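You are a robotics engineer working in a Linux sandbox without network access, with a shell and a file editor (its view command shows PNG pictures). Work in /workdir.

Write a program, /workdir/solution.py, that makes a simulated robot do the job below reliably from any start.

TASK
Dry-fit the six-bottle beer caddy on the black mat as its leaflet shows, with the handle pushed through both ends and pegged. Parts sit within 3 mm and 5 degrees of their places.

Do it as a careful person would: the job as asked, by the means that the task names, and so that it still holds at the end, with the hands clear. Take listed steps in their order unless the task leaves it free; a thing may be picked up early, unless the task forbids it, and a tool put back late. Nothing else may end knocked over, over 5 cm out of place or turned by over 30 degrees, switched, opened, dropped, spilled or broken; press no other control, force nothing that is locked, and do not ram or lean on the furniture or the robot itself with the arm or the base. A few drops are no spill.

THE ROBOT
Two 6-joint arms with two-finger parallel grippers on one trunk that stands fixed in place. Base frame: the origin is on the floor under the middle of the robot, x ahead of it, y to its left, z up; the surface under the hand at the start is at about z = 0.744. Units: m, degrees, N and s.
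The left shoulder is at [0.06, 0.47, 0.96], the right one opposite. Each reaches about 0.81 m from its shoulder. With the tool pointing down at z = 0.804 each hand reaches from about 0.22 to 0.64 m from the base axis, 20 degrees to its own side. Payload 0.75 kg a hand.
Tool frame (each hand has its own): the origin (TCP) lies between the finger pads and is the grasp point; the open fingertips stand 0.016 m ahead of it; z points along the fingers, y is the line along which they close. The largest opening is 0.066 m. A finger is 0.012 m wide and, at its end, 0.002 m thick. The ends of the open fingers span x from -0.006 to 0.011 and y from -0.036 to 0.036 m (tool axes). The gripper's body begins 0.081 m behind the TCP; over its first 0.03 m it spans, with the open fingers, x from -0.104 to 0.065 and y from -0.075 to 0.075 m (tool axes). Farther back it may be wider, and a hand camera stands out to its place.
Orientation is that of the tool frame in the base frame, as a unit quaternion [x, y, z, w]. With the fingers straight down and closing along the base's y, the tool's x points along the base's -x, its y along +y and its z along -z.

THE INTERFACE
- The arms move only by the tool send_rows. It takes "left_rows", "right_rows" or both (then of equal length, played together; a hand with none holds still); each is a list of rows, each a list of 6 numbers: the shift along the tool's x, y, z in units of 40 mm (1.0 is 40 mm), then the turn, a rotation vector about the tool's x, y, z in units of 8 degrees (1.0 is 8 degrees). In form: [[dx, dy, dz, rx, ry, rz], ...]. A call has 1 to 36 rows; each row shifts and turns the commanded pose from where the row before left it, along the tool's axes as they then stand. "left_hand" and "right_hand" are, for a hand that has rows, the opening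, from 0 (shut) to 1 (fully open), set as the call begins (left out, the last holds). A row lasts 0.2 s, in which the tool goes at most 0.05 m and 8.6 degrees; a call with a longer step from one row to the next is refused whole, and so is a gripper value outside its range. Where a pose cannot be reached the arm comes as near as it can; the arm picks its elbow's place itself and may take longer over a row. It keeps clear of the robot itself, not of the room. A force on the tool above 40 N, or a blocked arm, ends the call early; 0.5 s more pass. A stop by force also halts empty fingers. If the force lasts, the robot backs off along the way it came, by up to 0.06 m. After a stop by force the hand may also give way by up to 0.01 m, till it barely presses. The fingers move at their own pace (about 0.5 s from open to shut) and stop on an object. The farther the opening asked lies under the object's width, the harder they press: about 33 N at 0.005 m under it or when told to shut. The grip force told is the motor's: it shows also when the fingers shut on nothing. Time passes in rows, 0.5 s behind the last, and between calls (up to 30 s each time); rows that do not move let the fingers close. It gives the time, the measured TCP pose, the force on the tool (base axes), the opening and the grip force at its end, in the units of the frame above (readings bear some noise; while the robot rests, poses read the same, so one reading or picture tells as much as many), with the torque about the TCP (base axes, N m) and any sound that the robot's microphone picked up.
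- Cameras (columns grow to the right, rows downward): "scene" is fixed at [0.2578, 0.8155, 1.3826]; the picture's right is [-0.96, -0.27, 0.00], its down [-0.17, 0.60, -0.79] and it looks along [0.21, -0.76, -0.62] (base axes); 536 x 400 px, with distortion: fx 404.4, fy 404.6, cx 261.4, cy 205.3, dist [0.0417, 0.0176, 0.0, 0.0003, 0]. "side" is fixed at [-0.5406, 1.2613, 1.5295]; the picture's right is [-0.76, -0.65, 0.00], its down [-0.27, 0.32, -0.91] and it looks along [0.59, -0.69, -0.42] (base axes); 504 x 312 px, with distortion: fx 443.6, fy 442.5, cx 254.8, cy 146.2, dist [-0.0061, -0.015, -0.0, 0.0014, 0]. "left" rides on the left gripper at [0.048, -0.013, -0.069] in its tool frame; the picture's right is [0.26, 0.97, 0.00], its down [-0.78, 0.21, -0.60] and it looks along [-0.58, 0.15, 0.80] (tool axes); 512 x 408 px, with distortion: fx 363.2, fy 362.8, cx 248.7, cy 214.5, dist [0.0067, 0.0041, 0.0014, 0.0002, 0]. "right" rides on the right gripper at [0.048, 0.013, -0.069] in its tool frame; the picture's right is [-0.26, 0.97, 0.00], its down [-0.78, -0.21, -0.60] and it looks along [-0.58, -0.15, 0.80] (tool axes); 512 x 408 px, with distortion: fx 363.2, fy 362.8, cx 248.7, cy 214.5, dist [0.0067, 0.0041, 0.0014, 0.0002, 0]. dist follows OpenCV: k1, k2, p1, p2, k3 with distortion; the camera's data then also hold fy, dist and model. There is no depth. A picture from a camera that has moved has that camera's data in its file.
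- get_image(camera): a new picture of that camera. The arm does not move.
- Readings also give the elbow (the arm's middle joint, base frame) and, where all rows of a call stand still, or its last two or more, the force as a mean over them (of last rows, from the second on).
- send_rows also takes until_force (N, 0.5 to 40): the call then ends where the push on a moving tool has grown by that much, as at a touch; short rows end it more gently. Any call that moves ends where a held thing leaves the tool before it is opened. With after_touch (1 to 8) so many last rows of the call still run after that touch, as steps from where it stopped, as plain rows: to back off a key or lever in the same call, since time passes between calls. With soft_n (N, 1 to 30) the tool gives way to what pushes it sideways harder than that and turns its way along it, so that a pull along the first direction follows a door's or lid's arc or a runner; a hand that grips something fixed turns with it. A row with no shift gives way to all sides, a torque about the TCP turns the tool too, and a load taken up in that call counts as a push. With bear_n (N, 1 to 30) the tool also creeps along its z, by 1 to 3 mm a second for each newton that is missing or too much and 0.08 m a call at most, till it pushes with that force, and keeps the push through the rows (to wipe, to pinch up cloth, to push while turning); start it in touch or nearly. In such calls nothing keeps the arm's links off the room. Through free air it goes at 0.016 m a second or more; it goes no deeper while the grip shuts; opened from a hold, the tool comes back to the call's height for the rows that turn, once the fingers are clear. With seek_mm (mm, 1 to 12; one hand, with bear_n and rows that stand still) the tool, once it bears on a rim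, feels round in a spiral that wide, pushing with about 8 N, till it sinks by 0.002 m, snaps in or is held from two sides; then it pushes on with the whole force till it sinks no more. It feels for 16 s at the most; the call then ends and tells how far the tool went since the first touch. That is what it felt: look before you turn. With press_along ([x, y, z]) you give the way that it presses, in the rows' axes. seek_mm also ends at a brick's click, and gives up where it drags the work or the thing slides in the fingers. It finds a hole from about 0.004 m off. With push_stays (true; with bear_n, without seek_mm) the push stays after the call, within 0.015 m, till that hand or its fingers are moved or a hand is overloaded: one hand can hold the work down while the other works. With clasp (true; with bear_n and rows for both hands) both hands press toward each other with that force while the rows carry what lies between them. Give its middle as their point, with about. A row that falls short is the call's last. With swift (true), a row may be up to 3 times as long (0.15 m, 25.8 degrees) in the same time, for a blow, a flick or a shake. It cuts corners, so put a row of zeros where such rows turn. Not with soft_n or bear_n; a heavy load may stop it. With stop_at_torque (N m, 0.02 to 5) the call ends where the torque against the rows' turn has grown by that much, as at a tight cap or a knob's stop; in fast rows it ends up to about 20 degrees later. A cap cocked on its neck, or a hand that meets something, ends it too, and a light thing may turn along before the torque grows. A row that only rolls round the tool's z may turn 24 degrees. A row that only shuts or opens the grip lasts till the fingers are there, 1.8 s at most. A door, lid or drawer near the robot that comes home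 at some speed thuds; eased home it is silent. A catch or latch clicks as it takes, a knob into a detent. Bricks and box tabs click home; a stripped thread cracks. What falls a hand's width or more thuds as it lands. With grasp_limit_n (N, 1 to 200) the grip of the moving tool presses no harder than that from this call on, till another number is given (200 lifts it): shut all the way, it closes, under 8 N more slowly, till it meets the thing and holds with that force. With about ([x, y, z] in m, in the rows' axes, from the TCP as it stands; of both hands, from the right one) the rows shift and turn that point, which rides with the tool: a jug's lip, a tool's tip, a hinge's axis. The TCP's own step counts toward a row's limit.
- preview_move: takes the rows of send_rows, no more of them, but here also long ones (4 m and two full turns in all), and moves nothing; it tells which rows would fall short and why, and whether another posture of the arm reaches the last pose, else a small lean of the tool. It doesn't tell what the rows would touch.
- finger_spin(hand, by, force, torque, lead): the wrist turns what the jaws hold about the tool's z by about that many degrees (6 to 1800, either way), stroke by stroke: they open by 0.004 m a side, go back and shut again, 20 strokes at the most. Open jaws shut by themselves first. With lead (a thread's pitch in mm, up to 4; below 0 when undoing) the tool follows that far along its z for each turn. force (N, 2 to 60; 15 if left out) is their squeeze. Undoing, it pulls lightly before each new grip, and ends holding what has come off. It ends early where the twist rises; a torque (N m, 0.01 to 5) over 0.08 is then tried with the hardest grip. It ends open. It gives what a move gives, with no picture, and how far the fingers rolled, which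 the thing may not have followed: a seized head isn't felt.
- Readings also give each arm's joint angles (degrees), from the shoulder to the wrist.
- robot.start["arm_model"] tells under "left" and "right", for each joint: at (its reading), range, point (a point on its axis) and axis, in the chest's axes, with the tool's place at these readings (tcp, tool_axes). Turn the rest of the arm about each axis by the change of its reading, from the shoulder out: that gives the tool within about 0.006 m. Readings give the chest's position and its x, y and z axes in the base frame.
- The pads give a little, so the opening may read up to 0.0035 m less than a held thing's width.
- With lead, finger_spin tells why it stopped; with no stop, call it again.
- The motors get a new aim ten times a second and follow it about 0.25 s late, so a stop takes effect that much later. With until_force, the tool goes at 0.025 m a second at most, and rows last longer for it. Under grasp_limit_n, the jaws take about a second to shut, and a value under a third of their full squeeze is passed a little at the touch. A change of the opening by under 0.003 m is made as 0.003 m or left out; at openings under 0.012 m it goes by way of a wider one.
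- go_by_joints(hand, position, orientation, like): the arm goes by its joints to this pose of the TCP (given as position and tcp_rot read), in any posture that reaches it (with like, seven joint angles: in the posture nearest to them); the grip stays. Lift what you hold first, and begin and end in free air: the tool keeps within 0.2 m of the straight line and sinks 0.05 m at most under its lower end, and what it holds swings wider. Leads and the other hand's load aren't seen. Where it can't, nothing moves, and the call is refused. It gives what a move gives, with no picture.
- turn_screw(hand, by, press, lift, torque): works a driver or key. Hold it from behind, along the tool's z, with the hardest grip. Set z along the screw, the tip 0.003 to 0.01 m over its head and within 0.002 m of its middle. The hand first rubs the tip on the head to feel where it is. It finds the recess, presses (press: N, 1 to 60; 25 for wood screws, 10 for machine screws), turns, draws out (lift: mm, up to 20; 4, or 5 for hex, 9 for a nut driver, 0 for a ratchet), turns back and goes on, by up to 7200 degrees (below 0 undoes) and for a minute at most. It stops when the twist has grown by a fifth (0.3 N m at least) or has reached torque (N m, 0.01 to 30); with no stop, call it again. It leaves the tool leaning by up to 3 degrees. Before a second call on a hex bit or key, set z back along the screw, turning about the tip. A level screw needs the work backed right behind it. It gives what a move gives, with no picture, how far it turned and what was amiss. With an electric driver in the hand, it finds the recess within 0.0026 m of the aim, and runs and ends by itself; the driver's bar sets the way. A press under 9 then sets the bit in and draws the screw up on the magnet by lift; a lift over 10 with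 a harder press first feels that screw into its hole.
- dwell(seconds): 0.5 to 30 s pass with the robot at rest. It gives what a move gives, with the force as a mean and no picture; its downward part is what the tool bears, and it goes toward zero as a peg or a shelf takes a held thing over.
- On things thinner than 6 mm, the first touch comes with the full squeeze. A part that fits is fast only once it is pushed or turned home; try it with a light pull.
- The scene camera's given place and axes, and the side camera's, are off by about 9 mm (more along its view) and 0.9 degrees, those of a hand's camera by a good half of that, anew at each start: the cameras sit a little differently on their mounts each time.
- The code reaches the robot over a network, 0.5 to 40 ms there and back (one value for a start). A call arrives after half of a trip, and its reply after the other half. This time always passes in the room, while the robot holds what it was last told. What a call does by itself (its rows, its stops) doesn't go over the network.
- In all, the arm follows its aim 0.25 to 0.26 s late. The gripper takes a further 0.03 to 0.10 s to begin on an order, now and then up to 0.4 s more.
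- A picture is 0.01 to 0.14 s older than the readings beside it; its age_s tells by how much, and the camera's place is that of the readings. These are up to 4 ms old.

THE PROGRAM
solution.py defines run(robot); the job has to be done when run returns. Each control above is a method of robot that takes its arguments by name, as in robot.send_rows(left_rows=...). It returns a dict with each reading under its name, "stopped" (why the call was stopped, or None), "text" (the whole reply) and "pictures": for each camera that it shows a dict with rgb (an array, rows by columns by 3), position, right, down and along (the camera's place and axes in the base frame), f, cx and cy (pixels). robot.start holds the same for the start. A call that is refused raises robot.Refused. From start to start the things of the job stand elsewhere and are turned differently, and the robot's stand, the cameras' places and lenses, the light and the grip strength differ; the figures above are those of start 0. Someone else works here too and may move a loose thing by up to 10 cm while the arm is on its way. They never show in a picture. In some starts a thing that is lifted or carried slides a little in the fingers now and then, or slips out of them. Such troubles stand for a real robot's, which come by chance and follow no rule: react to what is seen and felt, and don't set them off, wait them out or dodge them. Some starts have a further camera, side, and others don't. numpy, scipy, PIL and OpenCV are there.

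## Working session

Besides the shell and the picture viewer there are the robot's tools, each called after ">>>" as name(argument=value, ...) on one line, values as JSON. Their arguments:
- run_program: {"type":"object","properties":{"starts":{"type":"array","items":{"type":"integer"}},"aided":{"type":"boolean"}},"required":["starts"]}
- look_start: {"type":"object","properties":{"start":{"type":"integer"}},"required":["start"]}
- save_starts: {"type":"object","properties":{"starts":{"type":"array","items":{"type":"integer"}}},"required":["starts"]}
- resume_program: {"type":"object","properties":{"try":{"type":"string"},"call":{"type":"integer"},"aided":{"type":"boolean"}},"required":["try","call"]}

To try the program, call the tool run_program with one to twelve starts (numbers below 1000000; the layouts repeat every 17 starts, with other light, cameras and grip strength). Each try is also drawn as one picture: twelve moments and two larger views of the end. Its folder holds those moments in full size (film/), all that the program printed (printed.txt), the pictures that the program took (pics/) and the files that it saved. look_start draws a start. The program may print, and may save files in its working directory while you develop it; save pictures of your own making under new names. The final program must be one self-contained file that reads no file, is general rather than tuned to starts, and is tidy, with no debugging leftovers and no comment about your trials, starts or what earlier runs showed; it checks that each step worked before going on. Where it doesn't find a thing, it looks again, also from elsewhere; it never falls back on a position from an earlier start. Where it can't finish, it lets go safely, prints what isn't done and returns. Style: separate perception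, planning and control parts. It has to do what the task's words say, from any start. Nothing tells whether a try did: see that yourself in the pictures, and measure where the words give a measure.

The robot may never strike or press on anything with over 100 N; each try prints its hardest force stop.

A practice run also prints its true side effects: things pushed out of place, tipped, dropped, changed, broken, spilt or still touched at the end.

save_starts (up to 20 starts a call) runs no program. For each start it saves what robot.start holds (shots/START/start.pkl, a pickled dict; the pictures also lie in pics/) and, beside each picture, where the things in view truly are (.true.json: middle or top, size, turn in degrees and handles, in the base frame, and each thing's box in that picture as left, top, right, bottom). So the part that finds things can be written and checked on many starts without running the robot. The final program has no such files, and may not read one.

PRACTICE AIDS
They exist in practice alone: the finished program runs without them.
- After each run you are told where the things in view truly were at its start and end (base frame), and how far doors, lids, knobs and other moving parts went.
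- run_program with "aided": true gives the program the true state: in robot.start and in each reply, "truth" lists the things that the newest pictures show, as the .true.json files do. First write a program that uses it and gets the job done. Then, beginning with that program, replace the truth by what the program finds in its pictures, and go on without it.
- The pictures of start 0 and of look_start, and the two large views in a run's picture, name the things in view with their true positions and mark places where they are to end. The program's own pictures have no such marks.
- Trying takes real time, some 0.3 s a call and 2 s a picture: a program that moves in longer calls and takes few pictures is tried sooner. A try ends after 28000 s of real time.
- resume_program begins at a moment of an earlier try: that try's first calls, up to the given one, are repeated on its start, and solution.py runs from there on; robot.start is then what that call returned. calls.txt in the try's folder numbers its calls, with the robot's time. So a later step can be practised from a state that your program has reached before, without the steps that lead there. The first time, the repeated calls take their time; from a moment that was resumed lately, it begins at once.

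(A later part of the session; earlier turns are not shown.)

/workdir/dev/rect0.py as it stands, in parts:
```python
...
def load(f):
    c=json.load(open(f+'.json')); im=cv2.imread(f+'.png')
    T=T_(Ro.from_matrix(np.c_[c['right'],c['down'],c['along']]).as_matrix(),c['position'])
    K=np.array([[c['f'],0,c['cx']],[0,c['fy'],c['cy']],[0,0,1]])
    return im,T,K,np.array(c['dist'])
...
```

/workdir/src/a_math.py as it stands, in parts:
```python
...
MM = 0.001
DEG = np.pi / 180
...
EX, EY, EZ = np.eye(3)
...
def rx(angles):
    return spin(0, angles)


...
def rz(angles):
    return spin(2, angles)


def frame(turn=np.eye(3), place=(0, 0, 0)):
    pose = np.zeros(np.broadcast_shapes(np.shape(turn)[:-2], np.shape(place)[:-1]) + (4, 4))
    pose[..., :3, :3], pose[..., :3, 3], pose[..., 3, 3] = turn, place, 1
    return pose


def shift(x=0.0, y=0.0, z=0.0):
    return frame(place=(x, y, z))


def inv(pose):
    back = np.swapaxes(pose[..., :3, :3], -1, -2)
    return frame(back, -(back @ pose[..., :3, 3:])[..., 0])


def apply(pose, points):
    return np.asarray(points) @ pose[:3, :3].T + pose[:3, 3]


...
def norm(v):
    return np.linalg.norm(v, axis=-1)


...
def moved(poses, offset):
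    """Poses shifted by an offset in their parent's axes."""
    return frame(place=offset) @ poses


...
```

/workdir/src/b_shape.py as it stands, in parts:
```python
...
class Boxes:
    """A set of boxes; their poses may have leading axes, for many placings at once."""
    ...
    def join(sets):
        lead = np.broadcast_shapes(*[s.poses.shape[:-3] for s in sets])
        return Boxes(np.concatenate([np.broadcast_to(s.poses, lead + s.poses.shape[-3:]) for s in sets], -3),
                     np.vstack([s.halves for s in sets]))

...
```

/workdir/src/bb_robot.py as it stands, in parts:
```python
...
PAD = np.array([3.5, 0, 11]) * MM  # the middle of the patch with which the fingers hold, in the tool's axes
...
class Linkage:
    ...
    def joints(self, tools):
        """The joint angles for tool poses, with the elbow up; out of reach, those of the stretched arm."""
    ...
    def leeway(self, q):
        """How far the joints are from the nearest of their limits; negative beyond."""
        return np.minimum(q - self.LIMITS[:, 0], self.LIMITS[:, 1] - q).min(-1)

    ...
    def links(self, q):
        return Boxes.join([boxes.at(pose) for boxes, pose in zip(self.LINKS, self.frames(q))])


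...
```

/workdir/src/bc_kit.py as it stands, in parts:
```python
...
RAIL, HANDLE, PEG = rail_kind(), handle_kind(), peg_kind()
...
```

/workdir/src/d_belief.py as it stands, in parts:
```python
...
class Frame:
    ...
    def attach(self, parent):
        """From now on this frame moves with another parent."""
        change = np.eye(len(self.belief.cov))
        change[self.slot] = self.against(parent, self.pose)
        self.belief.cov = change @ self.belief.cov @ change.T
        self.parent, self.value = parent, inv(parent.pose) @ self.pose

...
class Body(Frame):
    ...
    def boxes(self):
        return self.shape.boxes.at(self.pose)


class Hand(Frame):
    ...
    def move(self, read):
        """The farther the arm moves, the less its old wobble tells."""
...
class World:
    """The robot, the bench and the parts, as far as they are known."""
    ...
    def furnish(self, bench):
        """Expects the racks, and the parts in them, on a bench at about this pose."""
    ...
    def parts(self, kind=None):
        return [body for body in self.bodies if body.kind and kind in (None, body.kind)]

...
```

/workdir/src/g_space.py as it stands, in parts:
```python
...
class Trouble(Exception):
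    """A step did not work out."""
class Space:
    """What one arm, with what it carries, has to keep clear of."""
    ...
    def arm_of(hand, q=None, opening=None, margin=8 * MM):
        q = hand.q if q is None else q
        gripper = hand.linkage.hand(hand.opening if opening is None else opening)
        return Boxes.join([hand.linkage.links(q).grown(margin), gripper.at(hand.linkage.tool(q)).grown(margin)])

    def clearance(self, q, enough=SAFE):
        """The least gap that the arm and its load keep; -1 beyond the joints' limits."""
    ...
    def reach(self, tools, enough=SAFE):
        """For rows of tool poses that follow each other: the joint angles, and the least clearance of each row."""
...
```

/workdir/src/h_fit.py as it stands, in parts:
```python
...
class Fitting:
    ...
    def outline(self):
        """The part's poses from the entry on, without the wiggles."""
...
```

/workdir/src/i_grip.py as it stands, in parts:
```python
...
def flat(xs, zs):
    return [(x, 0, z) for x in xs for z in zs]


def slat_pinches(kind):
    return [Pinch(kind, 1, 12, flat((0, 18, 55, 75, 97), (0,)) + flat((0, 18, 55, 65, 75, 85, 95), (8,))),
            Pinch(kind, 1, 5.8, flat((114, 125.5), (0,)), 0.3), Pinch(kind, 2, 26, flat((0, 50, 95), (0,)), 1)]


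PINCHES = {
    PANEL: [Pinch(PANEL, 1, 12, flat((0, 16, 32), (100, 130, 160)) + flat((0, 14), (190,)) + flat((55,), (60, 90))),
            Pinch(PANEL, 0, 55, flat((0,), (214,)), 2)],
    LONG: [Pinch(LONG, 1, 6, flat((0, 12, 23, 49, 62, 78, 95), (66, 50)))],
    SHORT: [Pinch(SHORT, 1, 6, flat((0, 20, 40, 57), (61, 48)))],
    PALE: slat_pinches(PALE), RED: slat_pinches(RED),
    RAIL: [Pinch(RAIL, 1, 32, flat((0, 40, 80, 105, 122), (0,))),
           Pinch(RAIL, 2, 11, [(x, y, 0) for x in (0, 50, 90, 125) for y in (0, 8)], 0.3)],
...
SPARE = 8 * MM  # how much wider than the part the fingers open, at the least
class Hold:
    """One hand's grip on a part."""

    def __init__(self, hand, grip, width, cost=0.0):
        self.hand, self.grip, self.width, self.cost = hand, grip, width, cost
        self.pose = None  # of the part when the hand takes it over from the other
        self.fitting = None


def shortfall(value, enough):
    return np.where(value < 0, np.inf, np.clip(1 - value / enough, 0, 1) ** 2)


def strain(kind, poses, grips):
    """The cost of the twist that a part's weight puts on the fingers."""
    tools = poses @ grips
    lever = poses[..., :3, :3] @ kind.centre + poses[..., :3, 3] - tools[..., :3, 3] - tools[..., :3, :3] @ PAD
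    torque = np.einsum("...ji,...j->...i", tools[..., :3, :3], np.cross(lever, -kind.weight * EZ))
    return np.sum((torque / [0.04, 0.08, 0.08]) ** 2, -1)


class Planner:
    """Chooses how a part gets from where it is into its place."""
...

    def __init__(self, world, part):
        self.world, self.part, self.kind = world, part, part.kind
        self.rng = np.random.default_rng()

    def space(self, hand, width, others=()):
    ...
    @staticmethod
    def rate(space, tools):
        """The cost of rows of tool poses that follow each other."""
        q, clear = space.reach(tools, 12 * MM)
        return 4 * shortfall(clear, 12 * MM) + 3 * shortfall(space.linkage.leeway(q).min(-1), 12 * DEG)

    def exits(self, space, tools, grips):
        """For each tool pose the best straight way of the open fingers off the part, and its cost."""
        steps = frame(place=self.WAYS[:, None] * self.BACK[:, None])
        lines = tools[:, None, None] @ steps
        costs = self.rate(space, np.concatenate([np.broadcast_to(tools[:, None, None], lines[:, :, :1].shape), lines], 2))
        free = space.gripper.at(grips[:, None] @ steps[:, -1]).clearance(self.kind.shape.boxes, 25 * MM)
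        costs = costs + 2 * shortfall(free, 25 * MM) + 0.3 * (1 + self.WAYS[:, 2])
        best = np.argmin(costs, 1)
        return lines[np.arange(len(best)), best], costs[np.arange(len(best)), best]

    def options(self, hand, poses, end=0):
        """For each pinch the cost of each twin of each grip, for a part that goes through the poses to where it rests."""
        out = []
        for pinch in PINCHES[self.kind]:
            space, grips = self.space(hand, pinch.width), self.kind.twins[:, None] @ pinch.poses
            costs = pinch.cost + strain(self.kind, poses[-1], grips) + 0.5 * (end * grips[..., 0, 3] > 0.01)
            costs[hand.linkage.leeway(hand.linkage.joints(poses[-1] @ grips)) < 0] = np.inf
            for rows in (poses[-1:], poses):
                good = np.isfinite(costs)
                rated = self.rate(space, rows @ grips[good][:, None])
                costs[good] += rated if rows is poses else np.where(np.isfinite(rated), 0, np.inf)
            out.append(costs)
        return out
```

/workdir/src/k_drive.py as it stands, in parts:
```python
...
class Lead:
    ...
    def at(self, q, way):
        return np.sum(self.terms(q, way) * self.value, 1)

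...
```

```bash
cd /workdir && python3 - <<'E'
p='src/i_grip.py';s=open(p).read()
s=s.replace('''flat((0, 18, 55, 75, 97), (0,)) + flat((0, 18, 55, 65, 75, 85, 95), (8,))),''','''flat((0, 18, 55, 75, 97), (0,)) + flat((0, 18, 55, 75), (7,))),''')
s=s.replace("flat((114, 125.5), (0,)), 0.3)","flat((114, 125.5), (-2,)), 0.3)").replace("flat((0, 40, 80, 105, 122), (0,))","flat((0, 40, 80, 105, 126.5), (0,))")
i=s.index("    def options(")
s=s[:i]+'''    def options(self, hand, poses, end=0):
        """The cost of each twin of each grip, for a part that goes through the poses to where it rests."""
        out = []
        for pinch in PINCHES[self.kind]:
            space, grips = self.space(hand, pinch.width), self.kind.twins[:, None] @ pinch.poses
            costs = pinch.cost + strain(self.kind, poses[-1], grips) + 0.5 * (end * grips[..., 0, 3] > 0.01)
            costs[space.linkage.leeway(space.linkage.joints(poses[-1] @ grips)) < 0] = np.inf
            good = np.isfinite(costs)
            costs[good] += np.where(space.reach((poses[-1] @ grips[good])[:, None], MM)[1] > 0, 0, np.inf)
            good = np.isfinite(costs)
            costs[good] += self.rate(space, poses @ grips[good][:, None])
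            good = np.isfinite(costs) & (costs <= costs.min(0) + 0.3)
            costs[good] += self.exits(space, poses[-1] @ grips[good], grips[good])[1]
            out.append(np.where(good, costs, np.inf))
        return np.hstack(out)

    def lift(self):
        """The part's poses from where it is free of its neighbours down to where it rests."""
        poses = moved(self.part.pose, np.arange(0.025, 0.3, 0.015)[:, None] * EZ)
        others = Boxes.join([body.boxes for body in self.world.present() if body is not self.part])
        free = self.kind.shape.boxes.at(poses).clearance(others, 15 * MM) >= 15 * MM
        return np.array([*poses[np.argmax(free)::-2], self.part.pose])

    def holds(self, hand, costs, fitting=None):
        """The grips that have a finite cost, each with its best twin, by their number."""
        pinches = [(pinch, pose) for pinch in PINCHES[self.kind] for pose in pinch.poses]
        twins = np.argmin(costs, 0)
        return {k: Hold(hand, self.kind.twins[twin] @ pinches[k][1], pinches[k][0].width, costs[twin, k], fitting)
                for k, twin in enumerate(twins) if np.isfinite(costs[twin, k])}

    def last_holds(self, hand):
        """For each grip with which the hand can fit the part, the hold in the best fitting."""
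        found = {}
        for fitting in self.fittings:
            costs = self.options(hand, fitting.outline(), fitting.end) + fitting.cost
            for k, hold in self.holds(hand, costs, fitting).items():
                if k not in found or hold.cost < found[k].cost:
                    found[k] = hold
        return found

    def present_hold(self):
        """The hold in which the part is, with the best fitting that it allows and the twin of the part that this takes."""
        hand = self.part.parent
        hold, grips = Hold(hand, inv(self.part.value), hand.opening, np.inf), self.kind.twins @ inv(self.part.value)
        hold.width = width_across(self.kind, hold.grip)
        space = self.space(hand, hold.width)
        for fitting in self.fittings:
            poses = fitting.outline()
            costs = (fitting.cost + 0.5 * (fitting.end * grips[:, 0, 3] > 0.01) + strain(self.kind, poses[-1], grips)
                     + self.rate(space, poses @ grips[:, None], self.GRACE) + self.exits(space, poses[-1] @ grips, grips, self.GRACE)[1])
            if costs.min() < hold.cost:
                hold.cost, hold.fitting, hold.twin = costs.min(), fitting, self.kind.twins[np.argmin(costs)]
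        return hold

    def few(self, holds, count):
        """Some good holds, of differing sorts."""
        return sorted(holds, key=lambda hold: hold.cost + self.rng.exponential(1.5))[:count]

    def pairs(self, givers, takers):
        """Pairs of holds that leave each other room, with their cost, the cheapest first."""
        found = []
        for taker in takers:
            grips = self.kind.twins[self.rng.permutation(len(self.kind.twins))[:6]] @ taker.grip
            fingers = taker.hand.linkage.hand(taker.width + 2 * SPARE).at(grips)
            for giver in givers:
                room = fingers.clearance(giver.hand.linkage.hand(giver.width + SPARE).at(giver.grip), 30 * MM)
                costs = giver.cost + taker.cost + 3 * shortfall(room - 3 * MM, 27 * MM)
                found += [(cost, giver, Hold(taker.hand, grip, taker.width, taker.cost, taker.fitting))
                          for cost, grip in zip(costs, grips) if np.isfinite(cost)]
        return sorted(found, key=lambda pair: pair[0])

    def meeting(self, giver, taker):
        """The cost and the part's pose for handing it from one hold to the other."""
        count = 1500
        turns = np.vstack([rz(self.rng.uniform(-np.pi, np.pi, count)) @ rx(self.rng.normal(0, 0.1, count)),
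                           Rotation.random(count, self.rng).as_matrix()])
        middle = (giver.grip[:3, 3] + taker.grip[:3, 3]) / 2
        places = self.rng.uniform([0.3, -0.1, 0.93], [0.48, 0.1, 1.15], (len(turns), 3))
        poses = frame(turns, places - turns @ middle)
        ready = taker.grip @ shift(z=-self.BACK[-1])
        qs = [hold.hand.linkage.joints(poses @ grip) for hold, grip in ((giver, giver.grip), (taker, taker.grip), (taker, ready))]
        costs = (2 * shortfall(np.min([giver.hand.linkage.leeway(q) for q in qs], 0) - 4 * DEG, 25 * DEG)
                 + 0.5 * (strain(self.kind, poses, giver.grip) + strain(self.kind, poses, taker.grip))
                 + 0.05 * np.sum((qs[0] - giver.hand.q) ** 2, 1) + 0.05 * np.sum(qs[1][:, 3:] ** 2, 1))
        for k in np.argsort(costs)[:8]:
            if np.isfinite(costs[k]):
                arms = [Space.arm_of(hold.hand, q[k], hold.width + SPARE, 0) for hold, q in zip((giver, taker), qs)]
                loaded = Space(self.world, giver.hand, load=(self.part, inv(giver.grip)), others=[taker.hand.linkage.links(qs[1][k])])
                taking = self.space(taker.hand, taker.width, [giver.hand.linkage.links(qs[0][k])])
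                if min(loaded.clearance(qs[0][k], 0.04), taking.clearance(qs[1][k], 0.04)) >= 0.04:
                    ways = [self.exits(self.space(hold.hand, hold.width, [arm]), (poses[k] @ hold.grip)[None], hold.grip[None])[1][0]
                            for hold, arm in zip((giver, taker), arms[::-1])]
                    if np.isfinite(sum(ways)):
                        return costs[k] + sum(ways) / 2, poses[k]
        return np.inf, None

    def hand_over(self, pairs, tries=12):
        """The cheapest of the first pairs that can meet: its cost and its two holds."""
        best = (np.inf, [])
        for number, (cost, giver, taker) in enumerate(pairs[:8 * tries]):
            if cost + self.HAND_OVER > best[0] or (number >= tries and best[1]):
                break
            more, taker.pose = self.meeting(giver, taker)
            best = min(best, (cost + more + self.HAND_OVER, [giver, taker]), key=lambda plan: plan[0])
        return best

    def plan(self):
        """The holds through which the part passes; the last one fits it. If it is held, the first is the present one."""
        hands = self.world.hands.values()
        if isinstance(self.part.parent, Hand):
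            present = self.present_hold()
            plans = [(present.cost, [present])]
            if present.cost < self.expected + 3:
                return [present]
            firsts = {hand: {-1: Hold(hand, present.grip, present.width)} if hand is present.hand else {} for hand in hands}
        else:
            firsts, plans = {hand: self.holds(hand, self.options(hand, self.lift())) for hand in hands}, []
        lasts = {hand: self.last_holds(hand) for hand in hands}
        for hand in hands:
            plans += [(first.cost + lasts[hand][k].cost, [first]) for k, first in firsts[hand].items() if k in lasts[hand]]
        for hand in hands:
            other = self.world.other(hand)
            least = sum(min((hold.cost for hold in holds.values()), default=np.inf) for holds in (firsts[hand], lasts[other]))
            if least + self.HAND_OVER < min((cost for cost, _ in plans), default=np.inf):
                plans.append(self.hand_over(self.pairs(self.few(firsts[hand].values(), 10), self.few(lasts[other].values(), 14))))
        if not any(np.isfinite(cost) for cost, _ in plans):
            plans = [self.by_way_of(self.world.other(hand), firsts[hand], lasts[hand]) for hand in hands]
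        cost, holds = min(plans, key=lambda plan: plan[0])
        if not np.isfinite(cost):
            raise Trouble(f"no way was found to bring the {self.kind.name} into its place")
        self.expected = min(hold.cost for each in lasts.values() for hold in each.values())
        return holds

    def by_way_of(self, helper, firsts, lasts):
        """A plan in which one hand changes its grip while the helper holds the part."""
        costs = np.hstack([pinch.cost + strain(self.kind, np.eye(4), pinch.poses) for pinch in PINCHES[self.kind]])
        middles = self.few(self.holds(helper, costs[None]).values(), 60)
        onward = [(middle, self.hand_over(self.pairs([middle], self.few(lasts.values(), 4)), 1)[0]) for middle in middles[:30] if lasts]
        takers = [Hold(helper, middle.grip, middle.width, cost) for middle, cost in onward if np.isfinite(cost)]
        return self.hand_over(self.pairs(self.few(firsts.values(), 6), takers))
'''
s=s.replace('''    def __init__(self, hand, grip, width, cost=0.0):
        self.hand, self.grip, self.width, self.cost = hand, grip, width, cost
        self.pose = None  # of the part when the hand takes it over from the other
        self.fitting = None
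''','''    def __init__(self, hand, grip, width, cost=0.0, fitting=None):
        self.hand, self.grip, self.width, self.cost, self.fitting = hand, grip, width, cost, fitting
        self.pose = None  # of the part when the hand takes it over from the other
        self.twin = None  # the turn of the part's axes that the fitting takes


def width_across(kind, grip):
    """How wide the part is between the fingers of a grip."""
    pinches = PINCHES[kind]
    tips = (kind.twins @ grip @ frame(place=PAD))[:, None]
    apart = [np.min(norm((tips - pinch.poses @ frame(place=PAD))[..., :3, :] * [0, 0.05, 0, 1]).sum(-1)) for pinch in pinches]
    return pinches[int(np.argmin(apart))].width
''')
s=s.replace('''    def __init__(self, world, part):
        self.world, self.part, self.kind = world, part, part.kind
        self.rng = np.random.default_rng()
''','''    HAND_OVER = 3.0
    GRACE = 1.0 * MM  # by how much the boxes may overlap for a grip that is already taken

    def __init__(self, world, part, fittings):
        self.world, self.part, self.kind, self.fittings = world, part, part.kind, fittings
        self.rng = np.random.default_rng()
        self.expected = 0.0
''')
s=s.replace('''    def rate(space, tools):''','''    def rate(space, tools, grace=0.0):''').replace("4 * shortfall(clear, 12 * MM)","4 * shortfall(clear + grace, 12 * MM)")
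s=s.replace("def exits(self, space, tools, grips):","def exits(self, space, tools, grips, grace=0.0):").replace("lines[:, :, :1].shape), lines], 2))","lines[:, :, :1].shape), lines], 2), grace)")
s=s.replace("costs = costs + 2 * shortfall(free, 25 * MM)","costs = 0.5 * costs + 2 * shortfall(free, 25 * MM)")
open(p,'w').write(s)
E
cat > dev/t6.py <<'E'
exec(open('dev/lib.py').read())
st=pickle.load(open('shots/2/start.pkl','rb'))
yaw=float(sys.argv[1]);dy=float(sys.argv[2])
W=World(st);W.furnish(shift(.552,-.002+dy,.74));W.floor.value=W.floor.value@frame(rz(yaw*DEG))
for b,xy in zip(W.parts(PEG),[(.466,.426),(.676,.163)]): b.value=inv(W.bench.pose)@shift(xy[0],xy[1]+dy,.766);b.lost=False
def desc(hand,T,G):
    q=hand.linkage.joints(T);c=apply(G,PAD)/MM
    return '%s c%s tilt %.0f head %.0f q%s'%(hand.name,c.round(0),np.arccos(-T[2,2])/DEG,np.arctan2(T[1,2],T[0,2])/DEG,(q/DEG).round(0))
for kind,fit,idx in STEPS:
    for i in idx:
        part=[b for b in W.parts(kind) if b.place is None][0];P=Planner(W,part,fit(W,kind.places[i]));t=time.time()
        print('==',kind.name,i)
        try:
          for it in range(4):
            holds=P.plan()
            if part.parent is W.bench: h=holds[0];T=part.pose;print('   pick %.1f'%h.cost,desc(h.hand,T@h.grip,h.grip),len(holds),'t %.1f'%(time.time()-t))
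            elif len(holds)>1: h=holds[1];T=h.pose;print('   over',desc(holds[0].hand,T@holds[0].grip,holds[0].grip),'->',desc(h.hand,T@h.grip,h.grip),T[:3,3].round(2),T[2,:3].round(1),'t %.1f'%(time.time()-t))
            else:
                h=holds[0];G=h.twin@h.grip;print('   fit %.1f/%.1f c%.1f'%(h.cost,P.expected,h.fitting.cost),desc(h.hand,h.fitting.outline()[-1]@G,G),'t %.1f'%(time.time()-t));break
            h.hand.move(h.hand.linkage.joints(T@h.grip));h.hand.opening=h.width;part.attach(h.hand);part.value=inv(h.grip)
        except Trouble as e: print('   ',e)
        part.attach(W.floor);part.value=part.place=kind.places[i]
E
python3 dev/t6.py -3.5 0
```

```text
== end panel 0
   pick 0.0 right c[  0.   0. 130.] tilt 60 head 0 q[  28.   12.  132. -129.   31.  148.] 1 t 0.2
   fit 0.0/0.0 c0.0 right c[ -0.   0. 130.] tilt 60 head -4 q[ 50.  37.  87. -79.  45. 110.] t 0.3
== end panel 1
   pick 0.2 right c[-14.   0. 190.] tilt 23 head -0 q[ 12.   4. 107.  -6.  47.  15.] 2 t 0.4
   over right c[-14.   0. 190.] tilt 23 head 66 q[60. 14. 77.  3. 66. -8.] -> left c[  0.   0. 130.] tilt 68 head -112 q[43. 26. 95. 79. 62. 65.] [ 0.31 -0.01  0.84] [ 0. -0.  1.] t 0.6
   fit 0.0/0.0 c0.0 left c[ -0.   0. 130.] tilt 68 head -4 q[  49.   38.   92. -101.   42.  -54.] t 0.6
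== long divider 0
   pick 0.0 right c[12.  0. 66.] tilt 30 head 90 q[  18.   11.  134.   52.   37. -115.] 1 t 0.6
   fit 2.4/2.5 c1.9 right c[-12.   0.  66.] tilt 35 head 57 q[ 43.  53.  57.  13.  37. -57.] t 0.7
== short divider 0
   pick 0.0 right c[-40.   0.  61.] tilt 38 head -0 q[ 44.  26. 114. -68.  27. -77.] 1 t 0.2
   fit 0.0/0.0 c0.0 right c[-40.   0.  61.] tilt 38 head -4 q[  54.   51.   62.  -41.   52. -101.] t 0.2
== short divider 1
   pick 0.0 right c[-57.   0.  61.] tilt 52 head -0 q[  43.   25.  132. -118.   38.  -26.] 1 t 0.2
   fit 2.4/0.0 c0.0 right c[-57.   0.  61.] tilt 52 head -4 q[ 63.  65.  43. -56.  61. -90.] t 0.2
== pale slat 0
   pick 0.5 left c[0. 0. 0.] tilt 8 head 0 q[ 31.  28. 111.  -7.  35.  36.] 2 t 0.7
   over left c[0. 0. 0.] tilt 76 head -93 q[ 43.   7. 108.  93.  48.  56.] -> right c[-126.    0.   -2.] tilt 39 head 68 q[ 63.  12.  54.   3.  75. -25.] [0.32 0.02 1.08] [-1.  -0.2  0.1] t 1.0
   fit 9.6/10.8 c1.5 right c[126.   0.   2.] tilt 60 head 87 q[16. 65. 49. 68. 62. 77.] t 1.1
== pale slat 1
   pick 2.5 left c[0. 0. 7.] tilt 23 head 180 q[  20.   39.   91.    8.   72. -164.] 1 t 1.3
   fit 1.6/1.8 c1.5 left c[-0.  0.  7.] tilt 23 head -94 q[ 43.  56.  47.  19.  63. -57.] t 1.3
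== red slat 0
   pick 0.5 left c[0. 0. 0.] tilt 8 head -0 q[  41.   34.  100.   -7.   41. -134.] 2 t 0.7
   over left c[0. 0. 0.] tilt 83 head -118 q[  44.   38.   88.   94.   73. -116.] -> right c[-126.    0.   -2.] tilt 31 head 79 q[ 52.   8.  80.  15.  65. -11.] [ 0.3  -0.04  0.96] [-1.   0.2 -0. ] t 1.0
   fit 7.8/9.1 c0.0 right c[126.   0.   2.] tilt 60 head 87 q[16. 64. 50. 67. 62. 77.] t 1.0
== red slat 1
   pick 0.0 left c[0. 0. 7.] tilt 23 head 180 q[  29.   44.   80.   11.   76. -156.] 1 t 1.4
   fit 0.1/0.1 c0.0 left c[-0.  0.  7.] tilt 23 head -94 q[ 43.  56.  47.  19.  64. -57.] t 1.4
== pale slat 2
   pick 0.5 left c[0. 0. 0.] tilt 7 head 180 q[ 17.  30. 107.   3.  50.  15.] 2 t 0.5
   over left c[0. 0. 0.] tilt 82 head -122 q[35. 29. 95. 85. 83. 67.] -> right c[-126.    0.    2.] tilt 47 head 70 q[57.  5. 83. 13. 47. -3.] [0.32 0.04 1.  ] [-0.9  0.2  0.3] t 0.8
   fit 6.7/7.8 c0.0 right c[125.   0.  -2.] tilt 60 head 87 q[16. 62. 50. 66. 63. 79.] t 0.8
== pale slat 3
   pick 0.5 left c[-55.   0.   7.] tilt 8 head -0 q[ 15.  15. 134.  -5.  24.  19.] 1 t 0.7
   fit 1.9/0.1 c0.0 left c[-55.   0.   7.] tilt 8 head -94 q[ 43.  53.  45.   6.  78. -52.] t 0.7
== top rail 0
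   pick 2.3 right c[-126.    0.   -0.] tilt 53 head 90 q[  27.   41.  109.   90.   45. -140.] 1 t 0.2
   fit 6.2/6.6 c0.0 right c[126.  -0.  -0.] tilt 53 head 87 q[ 17.  61.  41.  54.  66. -88.] t 0.2
== top rail 1
   pick 0.8 right c[-40.   0.   0.] tilt 7 head 90 q[ 54.  43.  83.   6.  49. 140.] 1 t 0.7
   fit 1.3/1.7 c0.0 right c[40. -0.  0.] tilt 7 head 86 q[ 45.  52.  46.   5.  77. 138.] t 0.7
== handle 0
   pick 0.8 right c[-138.    0.   -0.] tilt 38 head 90 q[ 39.  26. 132.  96.  28.  38.] 1 t 0.4
   fit 0.8/0.8 c0.0 right c[138.  -0.  -0.] tilt 38 head 87 q[ 23.  34.  62.  36.  69. 108.] t 0.4
== peg 0
   pick 2.3 left c[ 0. -0. 13.] tilt 68 head 60 q[ 34.  44. 112. -76.  71. 154.] 1 t 1.4
   fit 5.0/0.7 c1.0 left c[ 0.  0. 13.] tilt 68 head -49 q[52. 54. 35. -8. 24.  8.] t 2.0
== peg 1
   pick 2.0 left c[-0.  0. 19.] tilt 45 head -45 q[ 21.  57.  62.  42.  25. 123.] 1 t 0.6
   fit 0.6/0.8 c0.5 left c[-0.  0. 19.] tilt 45 head -94 q[ 21.  42.  45.  43.  80. 105.] t 0.6
```

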